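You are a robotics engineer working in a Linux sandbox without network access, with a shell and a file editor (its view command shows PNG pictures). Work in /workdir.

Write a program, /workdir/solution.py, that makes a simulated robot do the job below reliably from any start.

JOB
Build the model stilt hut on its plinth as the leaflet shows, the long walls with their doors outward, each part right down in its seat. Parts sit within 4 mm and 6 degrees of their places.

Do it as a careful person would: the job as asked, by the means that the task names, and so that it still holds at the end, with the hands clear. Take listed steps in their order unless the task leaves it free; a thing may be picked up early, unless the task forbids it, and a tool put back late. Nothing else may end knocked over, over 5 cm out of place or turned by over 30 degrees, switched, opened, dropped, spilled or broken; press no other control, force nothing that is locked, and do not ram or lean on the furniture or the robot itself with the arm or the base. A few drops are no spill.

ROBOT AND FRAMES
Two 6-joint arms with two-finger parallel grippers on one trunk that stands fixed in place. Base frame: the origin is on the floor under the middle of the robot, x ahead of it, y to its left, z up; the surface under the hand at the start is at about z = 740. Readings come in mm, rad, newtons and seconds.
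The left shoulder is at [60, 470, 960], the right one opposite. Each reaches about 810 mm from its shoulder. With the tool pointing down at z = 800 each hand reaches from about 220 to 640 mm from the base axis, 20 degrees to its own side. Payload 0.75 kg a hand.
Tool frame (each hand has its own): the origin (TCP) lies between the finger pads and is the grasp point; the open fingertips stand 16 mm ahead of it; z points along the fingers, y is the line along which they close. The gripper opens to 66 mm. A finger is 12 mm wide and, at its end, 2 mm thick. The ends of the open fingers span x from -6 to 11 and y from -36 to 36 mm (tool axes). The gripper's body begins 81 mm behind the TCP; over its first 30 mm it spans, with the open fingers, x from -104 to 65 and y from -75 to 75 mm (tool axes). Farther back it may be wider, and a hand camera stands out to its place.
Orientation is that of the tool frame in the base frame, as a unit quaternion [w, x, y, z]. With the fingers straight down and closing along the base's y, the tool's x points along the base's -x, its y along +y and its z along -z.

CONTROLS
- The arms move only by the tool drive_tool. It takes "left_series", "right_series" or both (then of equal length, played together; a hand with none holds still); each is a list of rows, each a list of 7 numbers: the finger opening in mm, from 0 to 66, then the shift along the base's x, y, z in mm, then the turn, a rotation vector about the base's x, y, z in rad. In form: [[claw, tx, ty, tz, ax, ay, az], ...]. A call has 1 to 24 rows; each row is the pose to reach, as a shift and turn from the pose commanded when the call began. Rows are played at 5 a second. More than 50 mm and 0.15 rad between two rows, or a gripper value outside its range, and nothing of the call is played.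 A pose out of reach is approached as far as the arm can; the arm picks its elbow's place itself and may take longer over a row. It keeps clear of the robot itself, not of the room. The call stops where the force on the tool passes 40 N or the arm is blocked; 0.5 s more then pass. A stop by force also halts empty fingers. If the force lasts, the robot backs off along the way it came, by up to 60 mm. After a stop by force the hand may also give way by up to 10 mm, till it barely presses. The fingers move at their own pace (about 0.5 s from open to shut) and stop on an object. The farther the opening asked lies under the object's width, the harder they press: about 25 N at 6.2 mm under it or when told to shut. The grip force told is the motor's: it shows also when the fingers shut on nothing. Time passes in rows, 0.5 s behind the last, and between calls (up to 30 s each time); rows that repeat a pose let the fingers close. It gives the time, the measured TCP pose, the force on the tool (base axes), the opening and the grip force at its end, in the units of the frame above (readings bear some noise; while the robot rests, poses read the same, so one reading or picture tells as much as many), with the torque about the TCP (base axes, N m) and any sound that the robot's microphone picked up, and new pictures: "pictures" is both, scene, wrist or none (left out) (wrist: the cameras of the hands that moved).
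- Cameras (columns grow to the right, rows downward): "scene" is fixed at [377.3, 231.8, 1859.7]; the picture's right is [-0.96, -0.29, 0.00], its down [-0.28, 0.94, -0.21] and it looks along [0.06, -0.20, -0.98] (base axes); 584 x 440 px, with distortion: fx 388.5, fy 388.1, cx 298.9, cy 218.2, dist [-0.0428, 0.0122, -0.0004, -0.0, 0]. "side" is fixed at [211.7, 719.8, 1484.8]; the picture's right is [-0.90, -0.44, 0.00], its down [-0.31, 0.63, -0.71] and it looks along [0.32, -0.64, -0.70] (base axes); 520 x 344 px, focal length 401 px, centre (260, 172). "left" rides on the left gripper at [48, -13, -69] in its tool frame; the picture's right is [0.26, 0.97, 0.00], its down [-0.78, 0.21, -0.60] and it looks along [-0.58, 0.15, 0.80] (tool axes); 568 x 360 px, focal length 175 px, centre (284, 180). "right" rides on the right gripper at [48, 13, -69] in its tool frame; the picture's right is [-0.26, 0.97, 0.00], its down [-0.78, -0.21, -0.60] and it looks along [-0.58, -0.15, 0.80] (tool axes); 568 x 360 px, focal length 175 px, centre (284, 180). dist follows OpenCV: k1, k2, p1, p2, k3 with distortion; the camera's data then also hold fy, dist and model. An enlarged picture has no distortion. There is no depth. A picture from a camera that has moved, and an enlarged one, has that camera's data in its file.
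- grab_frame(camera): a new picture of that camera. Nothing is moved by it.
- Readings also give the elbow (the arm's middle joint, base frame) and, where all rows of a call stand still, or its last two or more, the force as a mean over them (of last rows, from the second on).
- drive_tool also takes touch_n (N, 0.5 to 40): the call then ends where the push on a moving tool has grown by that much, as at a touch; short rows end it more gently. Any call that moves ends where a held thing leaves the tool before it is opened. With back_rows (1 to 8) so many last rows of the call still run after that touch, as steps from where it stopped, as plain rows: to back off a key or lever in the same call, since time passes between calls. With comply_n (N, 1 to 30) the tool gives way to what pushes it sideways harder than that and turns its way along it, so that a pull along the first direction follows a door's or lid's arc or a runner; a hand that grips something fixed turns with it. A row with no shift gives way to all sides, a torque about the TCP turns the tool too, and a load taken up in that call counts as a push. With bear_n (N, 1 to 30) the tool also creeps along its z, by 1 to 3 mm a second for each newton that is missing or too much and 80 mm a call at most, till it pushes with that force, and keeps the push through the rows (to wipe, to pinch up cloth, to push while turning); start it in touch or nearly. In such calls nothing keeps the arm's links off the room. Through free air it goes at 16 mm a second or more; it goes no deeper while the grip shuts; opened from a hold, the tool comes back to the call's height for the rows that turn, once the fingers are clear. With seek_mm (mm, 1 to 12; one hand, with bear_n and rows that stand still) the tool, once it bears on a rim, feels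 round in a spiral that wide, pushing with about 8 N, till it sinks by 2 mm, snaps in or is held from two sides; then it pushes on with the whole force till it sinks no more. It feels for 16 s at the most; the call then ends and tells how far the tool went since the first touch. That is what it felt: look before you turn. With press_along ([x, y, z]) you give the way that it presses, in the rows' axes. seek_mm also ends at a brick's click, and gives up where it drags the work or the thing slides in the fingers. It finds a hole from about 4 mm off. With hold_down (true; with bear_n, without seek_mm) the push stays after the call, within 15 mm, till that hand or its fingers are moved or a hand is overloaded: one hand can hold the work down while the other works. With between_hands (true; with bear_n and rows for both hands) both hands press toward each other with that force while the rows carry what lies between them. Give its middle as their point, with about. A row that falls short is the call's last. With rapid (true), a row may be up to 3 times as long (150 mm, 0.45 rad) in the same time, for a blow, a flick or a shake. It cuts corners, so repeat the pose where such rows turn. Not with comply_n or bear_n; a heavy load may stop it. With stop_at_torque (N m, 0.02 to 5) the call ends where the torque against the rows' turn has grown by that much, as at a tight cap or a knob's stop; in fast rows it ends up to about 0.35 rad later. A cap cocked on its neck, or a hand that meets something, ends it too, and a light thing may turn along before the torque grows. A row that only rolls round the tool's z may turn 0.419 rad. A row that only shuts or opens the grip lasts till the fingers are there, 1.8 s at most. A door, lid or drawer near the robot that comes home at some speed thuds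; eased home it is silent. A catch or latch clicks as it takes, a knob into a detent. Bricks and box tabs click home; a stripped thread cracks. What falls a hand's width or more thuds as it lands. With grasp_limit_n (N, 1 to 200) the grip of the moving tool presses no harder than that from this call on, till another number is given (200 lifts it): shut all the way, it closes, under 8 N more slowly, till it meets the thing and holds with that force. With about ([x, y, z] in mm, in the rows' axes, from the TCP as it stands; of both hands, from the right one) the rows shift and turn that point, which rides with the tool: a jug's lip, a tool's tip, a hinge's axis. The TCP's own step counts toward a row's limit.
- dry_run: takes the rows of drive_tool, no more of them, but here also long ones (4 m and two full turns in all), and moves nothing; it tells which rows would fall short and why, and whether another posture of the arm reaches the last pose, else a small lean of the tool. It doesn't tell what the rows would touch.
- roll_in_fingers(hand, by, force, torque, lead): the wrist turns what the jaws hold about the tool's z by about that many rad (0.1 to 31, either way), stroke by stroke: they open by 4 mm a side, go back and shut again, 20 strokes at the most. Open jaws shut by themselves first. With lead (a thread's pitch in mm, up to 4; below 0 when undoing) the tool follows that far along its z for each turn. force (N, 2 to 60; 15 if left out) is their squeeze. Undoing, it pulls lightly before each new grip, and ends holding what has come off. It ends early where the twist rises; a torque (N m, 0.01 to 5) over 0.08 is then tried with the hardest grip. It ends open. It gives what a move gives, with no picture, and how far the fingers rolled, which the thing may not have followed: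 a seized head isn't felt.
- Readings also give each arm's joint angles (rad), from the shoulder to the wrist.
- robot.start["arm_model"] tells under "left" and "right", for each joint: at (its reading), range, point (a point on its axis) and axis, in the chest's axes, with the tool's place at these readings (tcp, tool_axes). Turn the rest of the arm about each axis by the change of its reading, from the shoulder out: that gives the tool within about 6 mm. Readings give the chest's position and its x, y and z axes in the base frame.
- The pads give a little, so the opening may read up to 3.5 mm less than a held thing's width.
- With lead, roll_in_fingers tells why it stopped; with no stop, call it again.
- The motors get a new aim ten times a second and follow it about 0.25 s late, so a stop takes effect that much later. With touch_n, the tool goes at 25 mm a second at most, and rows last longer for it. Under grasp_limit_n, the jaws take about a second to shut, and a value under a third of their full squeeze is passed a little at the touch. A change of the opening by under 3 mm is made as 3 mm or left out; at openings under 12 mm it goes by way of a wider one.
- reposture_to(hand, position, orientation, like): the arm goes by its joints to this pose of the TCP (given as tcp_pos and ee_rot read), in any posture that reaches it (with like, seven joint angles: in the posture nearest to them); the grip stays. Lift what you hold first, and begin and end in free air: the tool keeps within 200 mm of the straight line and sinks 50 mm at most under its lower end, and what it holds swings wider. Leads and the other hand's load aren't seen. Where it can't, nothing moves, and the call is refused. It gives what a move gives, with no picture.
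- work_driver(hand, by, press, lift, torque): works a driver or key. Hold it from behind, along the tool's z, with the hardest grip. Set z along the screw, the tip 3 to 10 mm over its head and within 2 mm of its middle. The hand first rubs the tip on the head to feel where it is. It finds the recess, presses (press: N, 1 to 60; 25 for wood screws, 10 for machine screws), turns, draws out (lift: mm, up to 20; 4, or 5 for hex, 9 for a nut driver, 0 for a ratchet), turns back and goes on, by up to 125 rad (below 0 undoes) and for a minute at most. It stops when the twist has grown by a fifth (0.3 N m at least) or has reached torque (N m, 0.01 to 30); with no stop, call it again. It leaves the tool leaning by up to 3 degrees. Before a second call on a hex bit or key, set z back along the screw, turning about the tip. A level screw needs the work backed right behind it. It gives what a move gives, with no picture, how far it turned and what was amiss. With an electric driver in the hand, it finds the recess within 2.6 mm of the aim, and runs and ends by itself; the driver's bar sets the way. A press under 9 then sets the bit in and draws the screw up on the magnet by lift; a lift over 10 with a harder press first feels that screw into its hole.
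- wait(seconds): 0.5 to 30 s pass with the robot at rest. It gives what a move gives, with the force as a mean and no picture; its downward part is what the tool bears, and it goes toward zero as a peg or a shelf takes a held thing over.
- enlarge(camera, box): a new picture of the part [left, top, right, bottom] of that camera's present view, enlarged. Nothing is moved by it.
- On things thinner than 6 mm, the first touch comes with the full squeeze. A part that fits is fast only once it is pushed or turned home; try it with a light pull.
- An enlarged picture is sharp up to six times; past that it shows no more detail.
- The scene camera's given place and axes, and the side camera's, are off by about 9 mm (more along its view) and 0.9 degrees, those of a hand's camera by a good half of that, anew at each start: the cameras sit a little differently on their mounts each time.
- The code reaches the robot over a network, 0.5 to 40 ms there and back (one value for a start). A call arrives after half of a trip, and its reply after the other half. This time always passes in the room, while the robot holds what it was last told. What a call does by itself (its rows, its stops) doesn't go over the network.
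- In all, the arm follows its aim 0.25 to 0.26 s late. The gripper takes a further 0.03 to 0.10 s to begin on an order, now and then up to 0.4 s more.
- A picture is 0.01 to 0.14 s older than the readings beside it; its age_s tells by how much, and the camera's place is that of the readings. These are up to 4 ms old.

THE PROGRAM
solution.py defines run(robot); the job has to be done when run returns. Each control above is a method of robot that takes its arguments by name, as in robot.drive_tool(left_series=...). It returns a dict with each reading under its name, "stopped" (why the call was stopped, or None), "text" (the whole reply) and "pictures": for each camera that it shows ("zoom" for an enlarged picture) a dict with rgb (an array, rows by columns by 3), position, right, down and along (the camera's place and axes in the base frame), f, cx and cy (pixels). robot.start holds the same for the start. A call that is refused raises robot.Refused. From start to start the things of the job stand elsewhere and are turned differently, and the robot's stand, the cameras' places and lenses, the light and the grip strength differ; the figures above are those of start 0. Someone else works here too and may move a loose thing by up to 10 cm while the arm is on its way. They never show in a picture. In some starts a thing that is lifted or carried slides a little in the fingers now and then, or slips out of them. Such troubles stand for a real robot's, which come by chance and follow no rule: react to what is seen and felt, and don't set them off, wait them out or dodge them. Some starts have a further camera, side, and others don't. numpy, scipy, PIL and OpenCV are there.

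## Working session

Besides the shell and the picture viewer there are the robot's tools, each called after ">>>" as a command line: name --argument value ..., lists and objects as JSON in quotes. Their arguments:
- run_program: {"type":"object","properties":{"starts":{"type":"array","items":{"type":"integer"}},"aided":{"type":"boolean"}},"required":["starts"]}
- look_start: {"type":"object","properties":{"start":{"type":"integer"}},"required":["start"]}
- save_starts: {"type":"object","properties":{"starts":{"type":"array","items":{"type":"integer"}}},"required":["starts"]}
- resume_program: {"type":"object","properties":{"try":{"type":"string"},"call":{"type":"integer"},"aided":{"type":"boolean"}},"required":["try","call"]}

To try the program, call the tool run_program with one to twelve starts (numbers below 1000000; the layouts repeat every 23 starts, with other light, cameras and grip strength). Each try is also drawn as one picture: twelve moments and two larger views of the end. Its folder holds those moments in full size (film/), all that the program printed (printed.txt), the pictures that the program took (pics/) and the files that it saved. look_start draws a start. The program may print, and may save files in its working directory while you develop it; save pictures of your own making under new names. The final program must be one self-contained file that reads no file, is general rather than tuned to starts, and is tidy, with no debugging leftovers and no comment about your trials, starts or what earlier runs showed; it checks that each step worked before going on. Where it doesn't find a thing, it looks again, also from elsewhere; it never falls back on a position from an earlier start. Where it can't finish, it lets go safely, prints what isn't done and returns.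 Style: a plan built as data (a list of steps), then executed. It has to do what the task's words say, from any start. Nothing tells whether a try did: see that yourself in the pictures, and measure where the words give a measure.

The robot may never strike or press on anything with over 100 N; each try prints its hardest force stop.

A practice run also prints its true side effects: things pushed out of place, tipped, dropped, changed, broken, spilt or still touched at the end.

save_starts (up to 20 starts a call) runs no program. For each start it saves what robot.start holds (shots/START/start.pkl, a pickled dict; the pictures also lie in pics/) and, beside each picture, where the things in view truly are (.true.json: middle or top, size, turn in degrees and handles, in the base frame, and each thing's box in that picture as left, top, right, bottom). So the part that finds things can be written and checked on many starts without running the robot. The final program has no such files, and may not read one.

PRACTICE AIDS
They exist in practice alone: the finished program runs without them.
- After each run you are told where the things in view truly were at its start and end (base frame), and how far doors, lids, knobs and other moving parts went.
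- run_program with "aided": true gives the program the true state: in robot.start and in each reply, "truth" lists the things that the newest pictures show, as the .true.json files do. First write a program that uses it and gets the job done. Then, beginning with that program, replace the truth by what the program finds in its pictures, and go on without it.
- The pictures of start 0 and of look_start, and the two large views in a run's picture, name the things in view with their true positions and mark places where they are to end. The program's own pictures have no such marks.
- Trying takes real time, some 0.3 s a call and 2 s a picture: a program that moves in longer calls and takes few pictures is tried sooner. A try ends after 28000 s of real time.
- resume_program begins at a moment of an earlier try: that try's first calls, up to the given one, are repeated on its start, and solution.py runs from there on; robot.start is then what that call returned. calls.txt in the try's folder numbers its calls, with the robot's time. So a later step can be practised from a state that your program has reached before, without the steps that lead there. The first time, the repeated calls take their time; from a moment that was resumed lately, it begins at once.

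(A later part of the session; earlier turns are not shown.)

```bash
cd /workdir && cat dev/m6_arm.py dev/m7_site.py
```

```text
from m5_find import *
# ---------------------------------------------------------------- one arm

UPPER_ARM, FOREARM, HAND_LENGTH = np.array([59.4, 0, 300]), 300.1, 199.9
LOWEST = np.array([-3.05, -1.815, 0.46, -3.05, -1.83, -3.05])
HIGHEST = np.array([3.05, 1.22, 3.1, 3.05, 2.2, 3.05])
WIDEST = 66.0
STIFFNESS = 1000 * np.array([43.0, 265, 227, 10, 37, 10.4])


def finger_shape(side):
    mirrored = lambda outline, z: [(x, side * y, z) for x, y in outline]
    tip = mirrored(rectangle(-2.6, 7.3, 0.2, 1.75), 16)
    root = [(-16.1, 3.8), (15.9, 2.0), (15.5, 19.2), (-13.3, 19.2)]
    behind = [mirrored(rectangle(-18, 18, 0, 22), -22), mirrored(rectangle(-26, 26, 0, 42), -81)]
    return Shape([Solid([tip, mirrored(root, -24)], "black", round_=True), Solid(behind, "black", drawn=False)])


class Kinematics:
    """Joint angles to tool poses and back, in the frame of the shoulder."""

    def __init__(self, side):
        self.sign = -side

    def links(self, q):
        s = self.sign
        upper = rot_z(s * q[0]) @ rot_y(q[1])
        fore = upper @ rot_y(q[2])
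        wrist = fore @ rot_z(s * q[3])
        tool = wrist @ rot_y(q[4]) @ rot_z(s * q[5])
        elbow = upper @ UPPER_ARM
        centre = elbow + FOREARM * fore[:, 2]
        axes = np.array([s * UP, upper[:, 1], upper[:, 1], s * fore[:, 2], wrist[:, 1], s * tool[:, 2]])
        return pose(centre + HAND_LENGTH * tool[:, 2], tool), axes, np.array([0 * UP, 0 * UP, elbow, centre, centre, centre])

    def forward(self, q):
        return self.links(q)[0]

    def jacobian(self, q):
        tool, axes, pivots = self.links(q)
        return np.vstack([np.cross(axes, tool[:3, 3] - pivots).T, axes.T])

    def loads(self, q):
        """The moment of the arm's weight about each joint, as the hand's weight times so many millimetres."""
        tool, axes, pivots = self.links(q)
        levers = 0.6 * (pivots[3] - pivots) + (pivots[3] + tool[:3, 3]) / 2 - pivots
        levers[:2] += 0.5 * pivots[2]
        return axes[:, 1] * levers[:, 0] - axes[:, 0] * levers[:, 1]

    def backward(self, tools):
        """Joint angles for tool poses (... x 4 x 4); out of reach, the elbow's lies under its range."""
        centre = tools[..., :3, 3] - HAND_LENGTH * tools[..., :3, 2]
        upper, crook = norm(UPPER_ARM), math.atan2(UPPER_ARM[0], UPPER_ARM[2])
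        cosine = (np.square(centre).sum(-1) - upper ** 2 - FOREARM ** 2) / (2 * upper * FOREARM)
        bend = np.arccos(np.clip(cosine, -1, 1))
        swing = np.arctan2(centre[..., 1], centre[..., 0])
        lift = (np.arctan2(np.hypot(centre[..., 0], centre[..., 1]), centre[..., 2])
                - np.arctan2(FOREARM * np.sin(bend), upper + FOREARM * np.cos(bend)) - crook)
        c, s, pitch = np.cos(swing), np.sin(swing), lift + bend + crook
        fore = np.stack([np.stack([c * np.cos(pitch), s * np.cos(pitch), -np.sin(pitch)], -1), np.stack([-s, c, 0 * c], -1),
                         np.stack([c * np.sin(pitch), s * np.sin(pitch), np.cos(pitch)], -1)], -2)
        w = fore @ tools[..., :3, :3]
        return np.stack([self.sign * swing, lift, bend + crook, self.sign * np.arctan2(w[..., 1, 2], w[..., 0, 2]),
                         np.arccos(np.clip(w[..., 2, 2], -1, 1)), self.sign * np.arctan2(w[..., 2, 1], -w[..., 2, 0])], -1)


class Calibration:
    """The true joint zeros, shoulder pose and camera mount, fitted to where the hand camera saw itself."""

    SPREAD = np.r_[[0.008] * 3, [0.03] * 3, 14, 14, 1.5, 0.005, 0.005, 0.009, [5.0] * 3, [0.007] * 3]

    def __init__(self, kinematics, shoulder, mount):
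        self.kinematics, self.given_shoulder, self.given_mount = kinematics, shoulder, mount
        self.sightings, self.covariance = [], np.diag(self.SPREAD ** 2)
        self.adopt(np.zeros(18))

    def adopt(self, errors):
        self.errors, self.zero = errors, errors[:6]
        self.shoulder, self.mount = self.given_shoulder @ nudge(errors[6:12]), self.given_mount @ nudge(errors[12:])

    def tool(self, q):
        return self.shoulder @ self.kinematics.forward(q + self.zero)

    def joints(self, tools):
        return self.kinematics.backward(inverse(self.shoulder) @ tools) - self.zero

    def camera(self, q):
        """The camera's pose and how its twist depends on the errors; for q None, its pose on the tool."""
        if q is None:
            return self.mount, np.eye(18)[12:]
        tool, axes, pivots = self.kinematics.links(q + self.zero)
        camera = tool @ self.mount
        turning = lambda axes, pivots: np.c_[np.cross(axes, camera[:3, 3] - pivots) @ camera[:3, :3], axes @ camera[:3, :3]]
        slope = np.vstack([turning(axes, pivots), np.c_[camera[:3, :3], np.zeros((3, 3))], turning(np.eye(3), 0), np.eye(6)])
        return self.shoulder @ camera, slope.T

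    def doubt(self, q):
        slope = self.camera(q)[1]
        return slope @ self.covariance @ slope.T

    def learn(self, q, seen, covariance):
        self.sightings = self.sightings[:8] + self.sightings[8:][-40:] + [(q, seen, np.linalg.inv(covariance))]
        for rounds in range(3):
            information = np.diag(self.SPREAD ** -2.0)
            pull = -information @ self.errors
            for q, seen, weight in self.sightings:
                camera, slope = self.camera(q)
                miss = twist_between(camera, seen)
                weight = weight / (1 + miss @ weight @ miss / 20 * (rounds > 0))
                information, pull = information + slope.T @ weight @ slope, pull + slope.T @ weight @ miss
            self.covariance = np.linalg.inv(information)
            self.adopt(self.errors + self.covariance @ pull)


class Slack:
    """How far each joint's command has to lead it, either way, before it moves.

    Sag and friction grow with a joint's load; the rest is learnt on the way, as six middles and six half widths."""

    SAG, FRICTION = np.array([0, -23.5, -20, -70, -50, 0]) / 1e6, np.array([0, 13.5, 11, 0, 0, 0]) / 1e6
    JERK = np.array([0.0018, 0.0013, 0.0018, 0.0016, 0.0014, 0.0018])

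    def __init__(self, kinematics):
        self.kinematics = kinematics
        self.state = np.r_[np.zeros(6), 0.0025, 0.002, 0.001, 0.002, 0.0025, 0.002]
        self.covariance = np.diag([0.006 ** 2] * 6 + [0.0015 ** 2] * 6)

    def band(self, q):
        loads = self.kinematics.loads(q)
        return self.state[:6] + self.SAG * loads, np.maximum(self.state[6:] + self.FRICTION * abs(loads), 0.001)

    def leads(self, q, ways, present):
        """The leads that move joints these ways; the others keep their present ones, short of moving."""
        middle, half = self.band(q)
        return np.where(ways, middle + ways * half, np.clip(present, middle - 0.85 * half, middle + 0.85 * half))

    def loosen(self, q, change):
        """Grows the doubt with a change of the commands, as the pose that the motors aim at wanders."""
        jacobian = self.kinematics.jacobian(q)
        aim, turn = np.linalg.inv(jacobian), norm(change[:5])
        wander = np.repeat([min(0.045 * norm(jacobian[:3] @ change), 2.0), 1e-4 * min(norm(jacobian[3:] @ change), 0.3)], 3)
        self.covariance[:6, :6] += aim * wander @ aim.T
        self.covariance += np.diag([0.0008 ** 2 + (0.002 * turn) ** 2] * 6 + [0.00002 ** 2 + (0.0002 * turn) ** 2] * 6)

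    def learn(self, q, ways, lag, moved):
        """Takes in by how much the joints lagged behind their commands at the end of a move."""
        went = abs(moved) > 0.002
        ways = np.where(went, np.sign(moved), ways)
        for j in sorted(np.flatnonzero(ways), key=lambda j: not went[j]):
            row, miss = np.eye(12)[j] + ways[j] * np.eye(12)[6 + j], (lag - self.leads(q, ways, lag))[j]
            if went[j] or miss * ways[j] > 0:
                gain = self.covariance @ row / (row @ self.covariance @ row + self.JERK[j] ** 2)
                self.state += gain * miss
                self.covariance -= went[j] * np.outer(gain, row @ self.covariance)


class Arm:
    def __init__(self, robot, name):
        self.robot, self.name, self.side = robot, name, 1 if name == "left" else -1
        self.kinematics = Kinematics(self.side)
        self.slack, self.shoulder = Slack(self.kinematics), pose((60, 470 * self.side, 960))
        self.command, self.opening, self.astray = self.read_pose(robot.start), WIDEST, True
        mount = inverse(self.command) @ camera_pose(robot.start["pictures"][name])
        self.truth = Calibration(self.kinematics, self.shoulder, mount)
        self.hand, self.bias = Frame(np.eye(4)), np.eye(4)
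        self.camera = Frame(mount, self.hand)
        self.fingers = [Body("finger", finger_shape(s), np.eye(4), self.hand) for s in BOTH]
        self.read(robot.start)

    def read_pose(self, reply):
        w, x, y, z = reply[self.name + "_ee_rot"]
        return pose(reply[self.name + "_tcp_pos"], Rotation.from_quat([x, y, z, w]).as_matrix())

    def read(self, reply):
        """Takes the joint angles from a reply, refined by the finer reading of the tool's place."""
        q = np.delete(reply[self.name + "_joint angles"], 2)
        miss = gap_between(self.shoulder @ self.kinematics.forward(q), self.read_pose(reply))
        weight = 1 / np.array([0.1] * 3 + [0.0013] * 3)
        slope = self.kinematics.jacobian(q) * weight[:, None]
        self.q = q + np.linalg.solve(slope.T @ slope + np.eye(6) / 0.0007 ** 2, slope.T @ (miss * weight))
        self.width, self.reply = reply[self.name + "_grip_width"], reply
        self.update()

    def update(self):
        self.hand.local, self.camera.local = self.truth.tool(self.q) @ self.bias, self.truth.mount
        for side, finger in zip(BOTH, self.fingers):
            finger.local = pose((0, side * self.width / 2, 0))

    def joints(self, tools):
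        return self.truth.joints(tools @ inverse(self.bias))

    @property
    def commanded(self):
        return self.kinematics.backward(inverse(self.shoulder) @ self.command)

    def send(self, commands, **options):
        """Plays joint commands as rows, with more rows between those that lie too far apart."""
        tools, last = [], self.commanded
        self.slack.loosen(commands[-1], commands[-1] - last)
        for q in commands:
            gap = gap_between(self.kinematics.forward(last), self.kinematics.forward(q))
            count = math.ceil(max(norm(gap[:3]) / 44, norm(gap[3:]) / 0.13, 0.1))
            tools += [self.shoulder @ self.kinematics.forward(step) for step in np.linspace(last, q, count + 1)[1:]]
            last = q
        while tools:
            batch, tools = tools[:24], tools[24:]
            rows = [[float(self.opening), *map(float, gap_between(self.command, tool))] for tool in batch]
            reply = self.robot.drive_tool(**{self.name + "_series": rows}, **options)
            self.read(reply)
            self.command = batch[-1]
            if reply["stopped"]:
                self.command, self.astray = self.shoulder @ self.kinematics.forward(self.q + self.slack.band(self.q)[0]), True
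                return reply["stopped"]
        return None

    def follow(self, path, learn=True, hold=0):
        """Moves through joint angles, each joint's command leading it by its slack."""
        start, at, turned_at, ways, present, commands = self.q, self.q, self.q, np.zeros(6), self.commanded - self.q, []
        for q in path:
            moving = abs(q - at) > 0.0007
            turned_at = np.where(moving & (ways * (q - at) < 0), at, turned_at)
            ways, at = np.where(moving, np.sign(q - at), ways), np.where(moving, q, at)
            commands.append(q + self.slack.leads(q, ways, present))
        stopped = self.send(commands + [commands[-1]] * hold)
        if learn and not stopped:
            moved = np.where(turned_at == start, self.q - start, (at - turned_at) * (abs(at - turned_at) > 0.015))
            self.slack.learn(self.q, ways, commands[-1] - self.q, moved)
        return stopped

    def creep(self, goal, point, care, learn=True):
        """One short step toward a pose, by only those joints whose jerk costs less than it gains; care weighs the misses."""
        now, slope = self.hand.world, self.kinematics.jacobian(self.q + self.truth.zero)
        slope[:3] += np.cross(slope[3:].T, now[:3, :3] @ point).T
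        miss = np.r_[apply(goal, point) - apply(now, point), gap_between(now, goal)[3:]] * care
        slope, present, options = slope * care[:, None], self.commanded - self.q, []
        for used in itertools.product((0, 1), repeat=6):
            step = np.linalg.lstsq(slope * used, miss, rcond=None)[0] * used
            crossing = self.slack.leads(self.q, np.sign(step), present) - present
            jerks = used * (np.square(self.slack.JERK) + np.square(0.08 * crossing))
            options.append((np.square(miss - slope @ step).sum() + np.square(slope).sum(0) @ jerks, step))
        step = min(options, key=lambda option: option[0])[1]
        return self.follow([self.q + step], learn) if step.any() else None

    def repost(self, q):
        """Goes to a posture by the robot's own means, after which the commanded pose is known exactly."""
        tool, self.astray = self.shoulder @ self.kinematics.forward(q), False
        x, y, z, w = Rotation.from_matrix(tool[:3, :3]).as_quat()
        self.read(self.robot.reposture_to(hand=self.name, position=tool[:3, 3].tolist(), orientation=[w, x, y, z],
                                          like=np.insert(q, 2, 0).tolist()))
        self.command = tool
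from m6_arm import *
from tracing import note, show  # dev
# ---------------------------------------------------------------- what stands where


class Trouble(Exception):
    """Things aren't as they should be; the step has to begin again."""


def planar(body, shift, turn, rise=0.05, lean=0.05):
    """Covariance, in a body's own axes, of sliding and turning on a level surface."""
    axes = np.kron(np.eye(2), body.world[:3, :3])
    return axes.T @ spread(shift, turn, rise, lean) @ axes


def lengthwise(body, shift):
    """Covariance, in a body's own axes, of sliding on a level surface the way that its outline changes least."""
    way = np.eye(6)[(np.ptp(body.shape.corners, axis=0) * (abs(body.world[2, :3]) < 0.7)).argmax()]
    return np.outer(way, way) * shift ** 2


def footprint(body):
    return cv2.convexHull(body.corners[:, :2].astype(np.float32))


def common_area(a, b):
    return cv2.intersectConvexConvex(footprint(a), footprint(b))[0]


class Site:
    """The table and the things on it, as the cameras show them."""

    def __init__(self, robot):
        self.robot, self.lenses = robot, robot.start["pictures"]
        self.scene = Frame(camera_pose(self.lenses["scene"]))
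        self.table = Body("table", SHAPES["table"], upright(570, 0, TABLE_Z))
        self.things, self.refuted, self.suspects = [], [], []

    def named(self, *kinds):
        return [thing for thing in self.things if thing.name in kinds]

    @property
    def plinth(self):
        return self.named("plinth")[0]

    def enlarge(self, camera, middle, zoom):
        size = np.array(self.lenses[camera]["rgb"].shape[1::-1])
        part = np.rint(size / zoom).astype(int)
        corner = np.clip(np.rint(middle - part / 2).astype(int), 0, size - part)
        return self.robot.enlarge(camera=camera, box=[*corner.tolist(), *(corner + part).tolist()])["pictures"]["zoom"]

    def panorama(self, camera, frame):
        """The tints of a sharp picture of as much of the table as a camera has in view."""
        whole = self.robot.grab_frame(camera=camera)["pictures"][camera]
        shot, distance = Shot(whole, frame), 1.1 * (frame.world[2, 3] - TABLE_Z)
        zoom = float(np.clip(distance / shot.f, 2, 3.5))
        area = [(x, y, 0) for x in range(-340, 341, 20) for y in range(-700, 701, 20)]
        wanted = shot.project(apply(self.table.world, area + [(x, y, 260) for x in (200, 280) for y in range(-300, 301, 20)]))
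        pitch = 0.9 * shot.size / zoom
        wanted = wanted[shot.holds(wanted, 0.05 * shot.size * (frame is not self.scene))]
        cells = np.unique((wanted - wanted.min(0)) // pitch, axis=0)
        tiles = [self.enlarge(camera, wanted.min(0) + (cell + 0.5) * pitch, zoom) for cell in cells]
        return Tints(Shot(stitch(whole, tiles), frame), distance)

    def ground(self):
        return Relief([thing for thing in self.things if thing.name != "leaflet"])

    def spots(self, pitch, anywhere):
        """Points all over the table before the leaflet; if anywhere, also on the things that stand there."""
        spots = apply(self.table.world, [(x, y, 0) for x in range(-296, 297, pitch) for y in range(-600, 601, pitch)])
        for leaflet in self.named("leaflet"):
            x, y, _ = apply(inverse(leaflet.world), spots).T
            spots = spots[(x < 0) | (abs(y) > leaflet.shape.high[1])]
        if not anywhere:
            return spots
        relief = self.ground()
        levels = [np.c_[spots[:, :2], relief.heights(spots, margin)] for margin in (0, 14)]
        return np.vstack([levels[0], levels[1][levels[1][:, 2] > levels[0][:, 2] + 8]])

    def rate(self, tints, body):
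        """Fits a body to the picture and tells how well its edges and colours agree, up to 2."""
        others = [thing for thing in self.things if thing is not body] + [self.table]
        doubt = planar(body, 4, 6, *(1, 7) * body.tumbled) if body.parent is None else spread(0.5, 0.1, 0.05, 2)
        fit = Fit([(tints.shot, [body])], {body: doubt}, others).search((3.0,), 300, 150).settle((6, 3))
        stamp = Stamp(tints.shot, body, others)
        return (fit.support(body)[0] + float(stamp.scores(tints, stamp.anchor[None])[0])) * min(1.0, 0.3 + stamp.in_view)

    def lacking(self, kind):
        return KIT.get(kind, 1) - len(self.named(kind))

    def find(self, tints, kind, anyhow=False, hidden_by=()):
        """Adds the missing things of a kind that the picture shows standing on the table or, if anyhow, resting in any way."""
        while self.lacking(kind):
            tints.cover(self.things + list(hidden_by), self.table)
            rests = RESTS[kind] if anyhow else [STANDING]
            spots = self.spots(8 if kind == "plinth" else 4, anyhow)
            places = likely_poses(tints, kind, rests, spots, 3 + 2 * len(rests) + 3 * self.lacking(kind))
            if kind == "flag":
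                places += [place @ upright(0, 0, 0, turn * DEG) for place in places[:1] for turn in range(15, 360, 15) if place[2, 2] > 0.99]
            hopefuls = [Body(kind, SHAPES[kind], place) for place in places]
            if anyhow:
                hopefuls += [Body(kind, SHAPES[kind], place, tumbled=True) for place in tumbled_poses(tints, kind, self.ground(), 14)]
            if not self.adopt(tints, kind, hopefuls, 0.85):
                return

    def find_in_rack(self, tints):
        for rack in self.named("rack") if self.lacking("stilt") else ():
            tints.cover([], self.table)
            self.adopt(tints, "stilt", [Body("stilt", SHAPES["stilt"], pose((46 * i, 0, RACK_FLOOR)), rack) for i in range(-2, 3)], 0.5)

    def adopt(self, tints, kind, hopefuls, least):
        """Takes the best rated of some bodies for real, as many as are missing; tells whether it took any."""
        unlikely = lambda body: 0.12 * body.tumbled + 0.08 * lean_of(body.world) / math.pi
        rated = sorted(((self.rate(tints, body) - unlikely(body), body) for body in hopefuls), key=lambda item: -item[0])
        note(kind, [(round(float(r), 2), *b.middle.round().astype(int).tolist(), round(lean_of(b.world) / DEG), "rT"[b.tumbled]) for r, b in rated[:self.lacking(kind) + 2]])  # dev
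        before = len(self.things)
        for rating, body in rated:
            if rating > max(least, 0.7 * rated[0][0]) and self.lacking(kind) and not self.clashes(body):
                self.things.append(body)
                body.sure = rating > least + 0.45 and not body.tumbled and lean_of(body.world) < 150 * DEG
                body.rating = rating  # dev
        return len(self.things) > before

    def clashes(self, body):
        """Whether a body would be where another one is, at the table's far edges, or where a closer look has shown none."""
        bottom, (x, y, _) = body.corners[:, 2].min(), apply(inverse(self.table.world), body.middle)
        rivals = [other for other in self.things if not body.rides_on(other) and other.corners[:, 2].max() > bottom + 12]
        overlaps = (common_area(body, other) / cv2.contourArea(footprint(body)) for other in rivals)
        return (max(overlaps, default=0) > (0.15 if bottom < TABLE_Z + 10 and not body.tumbled else 0.6)
                or x > self.table.shape.high[0] - 45 or abs(y) > self.table.shape.high[1] - 10
                or any(other.name == body.name and abs(other.corners - body.corners).max() < 5 for other in self.refuted))

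    def forget(self, body):
        self.things = [thing for thing in self.things if not thing.rides_on(body)]

    def reinstate(self):
        """Takes back the parts that a close look has shown but faintly, where no better ones have been found."""
        faint, self.refuted = [part for part in self.refuted if part.sure], []
        for part in sorted(faint, key=lambda part: -part.support):
            if self.lacking(part.name) and not self.clashes(part):
                self.things.append(part)

    def follow_plinth(self, tints):
        """Finds the plinth again, with what stands on it, if it has been moved."""
        plinth, given = self.plinth, self.plinth.local
        tints.cover([], self.table)
        best = self.rate(tints, plinth), plinth.local
        for plinth.local in likely_poses(tints, "plinth", [STANDING], self.spots(8, False), 8) if best[0] < 1.4 else ():
            best = max(best, (self.rate(tints, plinth), plinth.local), key=lambda item: item[0])
        note("  plinth", best[0], gap_between(given, best[1]) * [1, 1, 1, 57, 57, 57])  # dev
        plinth.local = best[1] if norm(best[1][:3, 3] - given[:3, 3]) > 3 else given

    def check(self, tints):
        """Follows the things off the plinth, and forgets those that the picture doesn't bear out."""
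        tints.cover([], self.table)
        for thing in [thing for thing in self.things if thing.name != "leaflet" and not thing.rides_on(self.plinth)]:
            given, corners = thing.local, thing.corners
            hidden = Stamp(tints.shot, thing, self.things).in_view < 0.5
            rating = self.rate(tints, thing) + 0.2 * (thing.parent is not None)
            if hidden or abs(thing.corners - corners).max() < 4:
                thing.local = given
            if rating < 0.8 and not hidden:
                note("  gone", thing.name, thing.world[:3, 3], rating)  # dev
                self.forget(thing)
            elif rating < 1.1:
                thing.sure = False

    def complete(self, tints, hidden_by=()):
        """Looks for all that is missing."""
        self.find(tints, "rack", False, hidden_by)
        self.find_in_rack(tints)
        for kind in KIT:
            self.find(tints, kind, True, hidden_by)
        show("review", Fit([(tints.shot, self.things + [self.table])], {}).settle((3,)))  # dev

    @property
    def whole(self):
        return not any(map(self.lacking, KIT))

    def find_leaflet(self, shot):
        """Tries the stand all along the back of the table and keeps the place where its rim shows best."""
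        leaflet = Body("leaflet", SHAPES["leaflet"], self.table.world @ upright(90, 0, 0))
        corners = leaflet.shape.solids[0].corners[[0, 3, 7, 4]]
        rim = np.concatenate([np.linspace(a, b, 40)[2:-2] for a, b in zip(corners, np.roll(corners, -1, 0))]).reshape(4, -1, 3)
        places = [self.table.world @ upright(x, y, 0, yaw * DEG)
                  for x in range(20, 170, 5) for y in range(-250, 251, 6) for yaw in range(-6, 7, 2)]
        pixels = shot.project(np.einsum("nij,skj->nski", np.array(places), np.c_["-1", rim, np.ones((4, 36, 1))])[..., :3])
        across = unit(pixels[:, :, -1:] - pixels[:, :, :1])[..., ::-1] * (1, -1)
        slopes = [look_up(image, pixels.reshape(len(places), -1, 2)).reshape(-1, 4, 36, 3) for image in shot.slope(3.0)[:2]]
        change = np.linalg.norm(slopes[0] * across[..., :1] + slopes[1] * across[..., 1:], axis=-1)
        scores = np.sqrt((change / (change + 0.1)).mean(2) + 0.05).sum(1)
        results = []
        for i in np.argsort(-scores)[:12]:
            leaflet.local = places[i]
            fit = Fit([(shot, [leaflet])], {leaflet: planar(leaflet, 4, 1)}, self.things + [self.table]).settle((8, 4))
            results.append((fit.support(leaflet)[0] + scores[i], leaflet.local))
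        note("leaflet", [(round(float(r), 2), *m[:2, 3].round().tolist()) for r, m in results[:5]])  # dev
        leaflet.local = max(results, key=lambda item: item[0])[1]
        self.things.append(leaflet)

    def level_camera(self, shot):
        """Corrects the scene camera's height and lean by the known sizes of the things, which all stand on the table."""
        things = [thing for thing in self.things if thing.name != "leaflet"]
        free = {thing: planar(thing, 15, 2) for thing in things if thing.parent is None}
        free[self.scene] = planar(self.scene, 0.1, 0.01, 10, 0.7)
        Fit([(shot, things)], free, self.things + [self.table]).settle((6, 3, 3))

    def first_survey(self):
        tints = self.panorama("scene", self.scene)
        self.table.local = tints.table_pose()
        for kind in ("plinth", "rack"):
            self.find(tints, kind)
        if self.lacking("plinth"):
            raise Trouble("the plinth isn't to be seen")
        self.level_camera(tints.shot)
        self.table.local = tints.table_pose()
        self.find_leaflet(tints.shot)
        self.find_in_rack(tints)
        for kind in KIT:
            if kind != "stilt":
                self.find(tints, kind)
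        self.level_camera(tints.shot)
        self.table.local = tints.table_pose()
        show("survey", Fit([(tints.shot, self.things + [self.table])], {}).settle((3,)))  # dev

    def hand_shot(self, arm, target=None, zoom=1.0):
        """A picture from a hand's camera, enlarged round a point if one is given."""
        if target is None:
            return Shot(self.robot.grab_frame(camera=arm.name)["pictures"][arm.name], arm.camera)
        middle = Shot(self.lenses[arm.name], arm.camera).project(target)
        return Shot(self.enlarge(arm.name, middle, zoom), arm.camera)

    def sight_fingers(self, arm):
        """Finds how the camera sits on the hand from the outline of the fingers."""
        shot = self.hand_shot(arm, apply(arm.hand.world, (0, 0, 0)), 2.0)
        free = {arm.camera: arm.truth.doubt(None) + spread(0.3, 0.1)}
        fit = Fit([(shot, arm.fingers)], free, [self.table]).search((12.0, 6.0, 3.0)).settle((8, 4, 3))
        support = fit.support(*arm.fingers)[0]
        show("fingers", fit)  # dev
        if support > 0.6:
            arm.truth.learn(None, *fit.evidence(arm.camera, spread(0.15, 0.1)))
        arm.update()
        return support > 0.6

    def sight_room(self, arm):
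        """Finds where a hand truly is from the things that its camera sees."""
        shot, best = self.hand_shot(arm), (0.0, None)
        things, doubt = [thing for thing in self.things if thing.name != "leaflet"], arm.truth.doubt(arm.q) + spread(1, 0.3)
        given, random = arm.camera.world, np.random.default_rng(1)
        for attempt in range(8):
            shot.frame = Frame(given @ nudge(random.multivariate_normal(np.zeros(6), doubt) * (attempt > 0)))
            fit = Fit([(shot, things)], {shot.frame: doubt}, self.things + arm.fingers + [self.table])
            support, count = fit.search((8.0, 5.0, 3.0)).settle((10, 4, 3)).support(*things)
            if support > best[0] and count > 60:
                best = support, fit.evidence(shot.frame, spread(0.4, 0.08))
            if best[0] > 0.68:
                break
        show("room", fit)  # dev
        note("room", attempt, round(best[0], 2), best[1] and twist_between(given, best[1][0]) * [1, 1, 1, 57, 57, 57])  # dev
        if best[0] > 0.55:
            arm.truth.learn(arm.q, *best[1])
        arm.update()
        return best[0] > 0.55
```

```bash
cd /workdir && cat dev/m8_plan.py; sed -n 270,289p dev/m4_vision.py; sed -n 1,40p dev/m5_find.py
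```

```text
from m7_site import *
# ---------------------------------------------------------------- room for the hand

FINGER_RINGS = [(16, -2.6, 7.3, 0.2, 1.75), (-24, -16.1, 16.5, 0.2, 19.5), (-52, -27, 27, 0.2, 29), (-78, -25, 25, 0.2, 39)]
REACH = 597.0
SPARE_ANGLE = np.array([0.07, 0.04, 0.07, 0.07, 0.07, 0.07])


def skin(x0, x1, y0, y1, z0, z1, pitch):
    """Points all over a box."""
    lines = [np.linspace(a, b, math.ceil(abs(b - a) / pitch) + 1) for a, b in ((x0, x1), (y0, y1), (z0, z1))]
    points = np.stack(np.meshgrid(*lines), -1).reshape(-1, 3)
    on_face = ((points == (x0, y0, z0)) | (points == (x1, y1, z1)))[:, :2 + (z0 != z1)]
    return points[on_face.any(1)]


def finger_points():
    rings, heights = np.array(FINGER_RINGS[::-1]), (16, 13, 9, 5, 0, -5, -11, -17, -24, -31, -38, -45, -52, -60, -69, -78)
    one = np.vstack([skin(*(np.interp(z, rings[:, 0], column) for column in rings.T[1:]), z, z, 6 - z / 12) for z in heights])
    return np.vstack([one, one * (1, -1, 1)])


def palm_points(side):
    boxes = [(-32, 28, -79, 79, -108, -78), (28, 64, -13 * side - 13, -13 * side + 13, -97, -70),
             (-112, -58, -27, 27, -139, -99), (-58, 22, -34, 34, -139, -108), (-34, 34, -38, 38, -235, -139)]
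    return np.vstack([skin(*b, 16 if b[5] > -139 else 25) for b in boxes])


FINGER_POINTS, PALM_POINTS = finger_points(), {side: palm_points(side) for side in BOTH}


def placed_fingers(tools, openings):
    apart = np.sign(FINGER_POINTS[:, 1:2]) * (np.reshape(openings, (-1, 1)) / 2 * tools[:, :3, 1])[:, None]
    return placed(tools, FINGER_POINTS) + apart


def forearms(arm, tools):
    """Points along the forearm for each tool pose."""
    wrist, lift = tools[:, :3, 3] - HAND_LENGTH * tools[:, :3, 2], arm.truth.joints(tools)[:, 1:2]
    outward, (a, _, b) = unit((wrist - arm.shoulder[:3, 3]) * (1, 1, 0)), UPPER_ARM
    elbow = arm.shoulder[:3, 3] + outward * (a * np.cos(lift) + b * np.sin(lift)) + UP * (b * np.cos(lift) - a * np.sin(lift))
    return np.linspace(wrist, elbow, 10, axis=1)


def hand_lift(relief, arm, tools, openings, margin):
    """By how much a hand has to rise from each pose to keep a margin from everything."""
    return np.max([relief.lift(placed_fingers(tools, openings), margin, 1.0), relief.lift(forearms(arm, tools), 44, 45),
                   relief.lift(placed(tools, PALM_POINTS[arm.side]), 8 if margin < 4 else 12, 2 + margin)], axis=0)


def strain(arm, tools, caution=1.0):
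    """The cost of tool poses to an arm: infinite out of reach, high near the ends of the joints' ranges."""
    q = arm.truth.joints(tools) + arm.truth.zero
    room = np.minimum(q - LOWEST, HIGHEST - q)
    room[..., 4] = np.minimum(room[..., 4], q[..., 4] - 0.15)
    wrist = tools[..., :2, 3] - HAND_LENGTH * tools[..., :2, 2] - arm.shoulder[:2, 3]
    cost = 1.5 * np.exp(-np.maximum(room, 0) / 0.17).sum(-1) + 0.5 * (np.arccos(np.clip(-tools[..., 2, 2], -1, 1)) / (45 * DEG)) ** 2
    return np.where((room > caution * SPARE_ANGLE).all(-1) & (np.linalg.norm(wrist, axis=-1) > 170), cost, np.inf)


def raised(tools, heights):
    tools = tools.copy()
    tools[..., 2, 3] += heights
    return tools


def lifted(arm, tool, height):
    """A tool pose raised, and drawn toward the shoulder as far as it takes to keep it in reach."""
    tool = raised(tool, height)
    wrist = tool[:3, 3] - HAND_LENGTH * tool[:3, 2] - arm.truth.shoulder[:3, 3]
    excess = norm(wrist[:2]) - math.sqrt(REACH ** 2 - wrist[2] ** 2)
    return shifted(tool, -max(excess, 0) * unit(wrist * (1, 1, 0)))


def rate_tools(arm, relief, tools, openings, rise, spare=0.0, caution=1.0):
    """Costs of tool poses that the hand has to leave straight upward, and how far above each it may have to stay."""
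    keys = np.round(np.c_[tools.reshape(-1, 16), openings] + 0.00123, 2)
    first, back = np.unique(keys, axis=0, return_index=True, return_inverse=True)[1:]
    tools, openings, back = tools[first], np.minimum(openings[first], WIDEST), back.ravel()
    cost, lift = np.maximum(strain(arm, tools, caution), strain(arm, raised(tools, rise), caution)), np.zeros(len(tools))
    rows = np.flatnonzero(np.isfinite(cost))
    extra = np.full(len(tools), np.inf)
    for margin, penalty in ((0, 4.0), (1, 2.5), (2, 1.2), (4, 0.4), (7, 0.0))[2 * (caution == 1):]:
        needed = np.maximum(hand_lift(relief, arm, tools[rows], openings[rows], margin), 0)
        rows, needed = rows[needed <= spare], needed[needed <= spare]
        price = penalty + 0.5 * (needed > 0) + 1.5 * needed / max(spare, 1)
        better = price < extra[rows]
        extra[rows[better]], lift[rows[better]] = price[better], needed[better]
    return (cost + extra)[back], lift[back]


# ---------------------------------------------------------------- grasps

TILTS = np.array([0, 12, 23, 32, 40, 46, 51, 57]) * DEG
PAD = np.array([(2.35 + x - 0.06 * (16 - z), 0, z) for z in np.arange(-5, 16, 2.0) for x in np.arange(-11, 12, 2.0)
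                if abs(x) < 5 + 0.28 * (16 - z)])
TIP, PAD_MIDDLE, DRAWN_BACK = np.array([2.35, 0, 16]), np.array([1.5, 0, 7]), pose((0, 0, -45))


def grip(axis, x, y, z, yaw=0.0, at=(0, 0)):
    """A box of a part whose two faces across this axis take the finger pads."""
    low, high = np.array([(-r, r) if np.isscalar(r) else r for r in (x, y, z)], float).T
    return upright(*at, 0, yaw) @ pose((low + high) / 2), (high - low) / 2, axis


GRIPS = dict(
    plinth=[grip(1, 4.5, 4, (PLINTH_TOP, PLINTH_TOP + 7), i * 30 * DEG, at) for i in range(6) for at in BOAT_PEGS + STAIR_PEGS],
    stilt=[grip(1, 5.6, 6.95, (22, 66), i * 15 * DEG) for i in range(12)],
    flag=[grip(1, 5.6, 6.9, (22, 60), i * 15 * DEG) for i in range(12)],
    beam=[grip(0, 8.95, 45, (0, BEAM_TOP))] + [grip(2, 8.95, y, (0, BEAM_TOP)) for y in (22, (34, 56.6), (-56.6, -34))],
    deck=[grip(1, 60, 28.15, (0, DECK_TOP))],
    wall=[grip(1, 29, 7.05, (0, WALL_TOP))] + [grip(2, x, 7.05, (0, WALL_TOP)) for x in (22, (34, 53.9), (-53.9, -34))]
    + [grip(1, x, (-7.05, 10.55), (0, 46)) for x in ((42, 53.9), (-53.9, -42))],
    end=[grip(axis, 6.95, 20.65, (0, 49)) for axis in range(3)],
    railing=[grip(0, 5.85, 45, (24.1, 31.8)), grip(2, 5.85, 45, (0, 31.8)), grip(0, 8, 45, (0, 7.6))],
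    roof=[grip(1, 27.6, 6.8, (33.9, 44.4)), grip(0, 27.85, 14, (0, 29)), grip(2, 27.6, 6.8, (0, 44.4))],
    boat=[grip(1, 20, 13, (0, 14.1)), grip(0, 13.8, 7.8, (14.1, 23.2)), grip(2, 13.8, 7.8, (0, 23.2))],
    stairs=[grip(0, 15, (-13, 30.2), (0, 29.6)), grip(0, 15, (4.5, 30.2), (20, 49.3))]
    + [grip(1, 15, (-30.2 + 8.66 * i, 30.2), (9.87 * i + 2.5, 9.87 * (i + 1))) for i in range(2, 7)])


def poses_of(positions, rotations):
    poses = np.tile(np.eye(4), (len(positions), 1, 1))
    poses[:, :3, :3], poses[:, :3, 3] = rotations, positions
    return poses


def on_faces(kind, rest, centre, half, axis):
    """Tool poses with the pads on two faces of a resting part, with their widths and costs."""
    level = unit(np.cross(centre[:3, axis], UP))
    down = np.cross(centre[:3, axis], level)
    length, height = abs(np.array([level, down]) @ centre[:3, :3]) @ half
    bites = sorted({min(bite, 2 * height - 1.2) for bite in (9, 15, 24, 38)})
    steps = (-3, 0, 3) if length < 4 else np.linspace(-1, 1, 2 * int(length // 11) + 1) * (length - 7) * (length >= 11)
    for tilt, way in itertools.product(np.union1d(-TILTS, TILTS), BOTH):
        closing = way * centre[:3, axis]
        ahead = math.sin(tilt) * level + math.cos(tilt) * down
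        rotation = np.array([np.cross(closing, ahead), closing, ahead]).T
        lowest = rotation @ TIP @ down + 5 * abs(rotation[:, 0] @ down)
        tools = poses_of([centre[:3, 3] + (step - rotation @ (2, 0, 8) @ level) * level + (bite - height - lowest) * down
                          for step in steps for bite in bites], rotation)
        pads = placed(tools, PAD)
        on = (abs(placed(inverse(centre), pads)) <= half + 1e-6).all(-1)
        area = 4.0 * on.sum(1)
        touch = (pads * on[..., None]).sum(1) / (on.sum(1)[:, None] + 1e-9)
        lever = np.linalg.norm(touch - apply(rest, SHAPES[kind].centre), axis=1)
        cost = 70 / (area + 1) + (lever / 36) ** 2
        yield tools[area > 30], np.full(len(tools), 2 * half[axis])[area > 30], cost[area > 30]


def clear_of_itself(kind, place, tools, openings):
    """Whether the hand can come down on a part at a place and leave it upward, for tool poses in the part's frame."""
    part, tools = Body(kind, SHAPES[kind], place), place @ tools
    relief = Relief([part], np.rint(part.middle[:2] - 120), (240, 240))
    return (relief.lift(placed_fingers(tools, openings), 0, 0.5) < 0) & (relief.lift(placed(tools, PALM_POINTS[1]), 8, 4) < 0)


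def under_pennant(place, tools, openings):
    """Whether the fingers pass under the pennant of a flagpole at a place, and are free to rise once they are drawn back."""
    pennant = SHAPES["flag"].solids[-1]
    apart = (placed_fingers(tools, openings) @ pennant.normals.T - pennant.offsets).max(-1).min(-1)
    return (apart > 6) & clear_of_itself("flag", place, tools @ DRAWN_BACK, openings)


class Grasps:
    """Ways to hold a part: tool poses in its frame, widths, costs and the tool poses in which the fingers close."""

    def __init__(self, kind, tools, widths, costs, entries=None):
        self.kind, self.tools, self.widths, self.costs = kind, tools, widths, costs
        self.entries = tools if entries is None else entries

    @classmethod
    def of(cls, kind, rests, slant=0.2):
        """The grasps from above on a part in any of these resting poses, on faces that slant no more than so much."""
        found = [(inverse(rest) @ tools, widths, costs) for rest in rests for centre, half, axis in GRIPS[kind]
                 if abs((rest @ centre)[2, axis]) < slant for tools, widths, costs in on_faces(kind, rest, rest @ centre, half, axis)]
        return cls(kind, *(np.concatenate(column) for column in zip((np.zeros((0, 4, 4)), [], []), *found)))

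    def __len__(self):
        return len(self.tools)

    def some(self, rows):
        return Grasps(self.kind, self.tools[rows], self.widths[rows], self.costs[rows], self.entries[rows])

    def priced(self, extra):
        return Grasps(self.kind, self.tools, self.widths, self.costs + extra, self.entries).some(np.isfinite(extra))

    def joined(self, others):
        columns = zip(*((g.tools, g.widths, g.costs, g.entries) for g in [self, *others]))
        return Grasps(self.kind, *map(np.concatenate, columns))

    def varied(self):
        """The cheapest grasp of each orientation."""
        order = np.argsort(self.costs)
        firsts = np.unique(np.round(self.tools[order, :3, :3] + 0.00123, 2), axis=0, return_index=True)[1]
        return self.some(order[np.sort(firsts)[:60]])

    def suited(self, rest, slant=0.2, back_out=False):
        """Those that can take the part or put it down in this resting pose, leaving it upward or, if they may, backward."""
        heights = (rest @ self.tools)[:, 2]
        level = self.some((abs(heights[:, 1]) < slant) & (heights[:, 2] < -math.cos(62 * DEG)))
        clear = clear_of_itself(self.kind, rest, level.tools, level.widths + 2.4 + 24 * abs((rest @ level.tools)[:, 2, 1]))
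        return level.some(clear | (back_out and under_pennant(rest, level.tools, level.widths + 17)))

    def askew(self, place, lean, twist):
        """The narrow ones, begun with the hand leaning across the part or twisted; the closing fingers draw it into line."""
        narrow = self.some(self.widths < (20 if twist else 30))
        tools = place @ narrow.tools
        turned = np.array([rot_z(twist) @ rot(lean * unit(np.cross(r[:, 1], UP))) @ r for r in tools[:, :3, :3]]).reshape(-1, 3, 3)
        entries = inverse(place) @ poses_of(tools[:, :3, 3] + (tools[:, :3, :3] - turned) @ PAD_MIDDLE, turned)
        askew = Grasps(self.kind, narrow.tools, narrow.widths, narrow.costs + 1 + 5 * abs(lean) + 5 * abs(twist), entries)
        return askew.some(clear_of_itself(self.kind, place, entries, narrow.widths + 9 + 18 * abs(twist)))


POINTINGS = np.array([rot_z(heading * DEG) @ rot_y(math.pi - tilt * DEG) @ rot_z(roll * DEG) for tilt in (0, 15, 28, 40)
                      for heading in range(0, 360, 20 if tilt else 360) for roll in range(0, 360, 30)])


def pointing_at(point):
    """Tool poses of many orientations with the shut fingertips at a point."""
    return poses_of(point - POINTINGS @ TIP, POINTINGS)
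        return self

    def support(self, *bodies):
        """The share of these bodies' edges that the pictures show, and the number of points behind it."""
        found = total = 0.0
        for o in self.outlines:
            weight = o.weight ** 2 * np.array([b in bodies for b in o.bodies])[o.body]
            found, total = found + weight @ o.found, total + weight.sum()
        return found / (total + 1e-9), total

    def covariance(self, frame):
        i = 6 * self.free.index(frame)
        return np.linalg.inv(self.information)[i:i + 6, i:i + 6]

    def evidence(self, frame, floor):
        """The pose of a free frame and its covariance as the pictures alone give them, no surer than the floor."""
        i = 6 * self.free.index(frame)
        both, prior = np.linalg.inv(self.covariance(frame)), self.prior[i:i + 6, i:i + 6]
        covariance = np.linalg.inv(both - 0.999 * prior)
        return frame.local @ nudge(covariance @ prior @ self.moved()[i:i + 6] * 0.999), covariance + floor
from m3_kit import *
from m4_vision import *
# ---------------------------------------------------------------- finding things in a picture

GLARE = 243.0


def camera_pose(picture):
    axes = np.array([picture["right"], picture["down"], picture["along"]]).T
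    return pose(picture["position"], Rotation.from_matrix(axes).as_matrix())


def stitch(whole, tiles):
    """One large picture from enlarged parts of a view, no brighter than they or the whole view, which fills in where they glare."""
    f = max(tile["f"] for tile in tiles)
    spans = [(np.array([[0, 0], t["rgb"].shape[1::-1]]) - (t["cx"], t["cy"])) * f / t["f"] for t in tiles]
    low, high = np.floor(np.min(spans, (0, 1))), np.ceil(np.max(spans, (0, 1)))
    size = tuple(int(n) for n in high - low)

    def lay(picture, layer):
        scale = f / picture["f"]
        shift = -low - 0.5 - scale * (np.array([picture["cx"], picture["cy"]]) - 0.5)
        return cv2.warpAffine(layer, np.c_[scale * np.eye(2), shift], size, flags=cv2.INTER_CUBIC)

    guide = lay(whole, whole["rgb"])
    rgb, best, gains = guide.astype(np.float32), np.zeros(size[::-1], np.uint8), []
    for tile in tiles:
        rows, columns = np.indices(tile["rgb"].shape[:2])
        depth = np.minimum(np.minimum(rows, rows[::-1]), np.minimum(columns, columns[:, ::-1]))
        laid, inner = lay(tile, tile["rgb"]), lay(tile, np.clip(depth - 2, 0, 255).astype(np.uint8))
        given, own = guide[inner > 0][::5], laid[inner > 0][::5] + 0.5
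        fair = (given[:, 1] > 40) & (given.max(1) < GLARE) & (own.max(1) < GLARE)
        fair &= given[:, 1] >= np.median(given[fair, 1]) if fair.any() else False
        gains.append(np.median(given[fair] / own[fair], axis=0) if fair.any() else np.ones(3))
        given, own = guide[inner > best], laid[inner > best]
        glare = np.clip((own - GLARE) / 8, 0, 1)
        rgb[inner > best] = own * gains[-1] + glare * np.maximum(given - own * gains[-1], 0)
        best = np.maximum(best, inner)
    rgb /= max(np.median(gains, axis=0).min(), 1)
    return dict(rgb=np.clip(rgb, 0, 255).astype(np.uint8), f=f, cx=-low[0], cy=-low[1])
```

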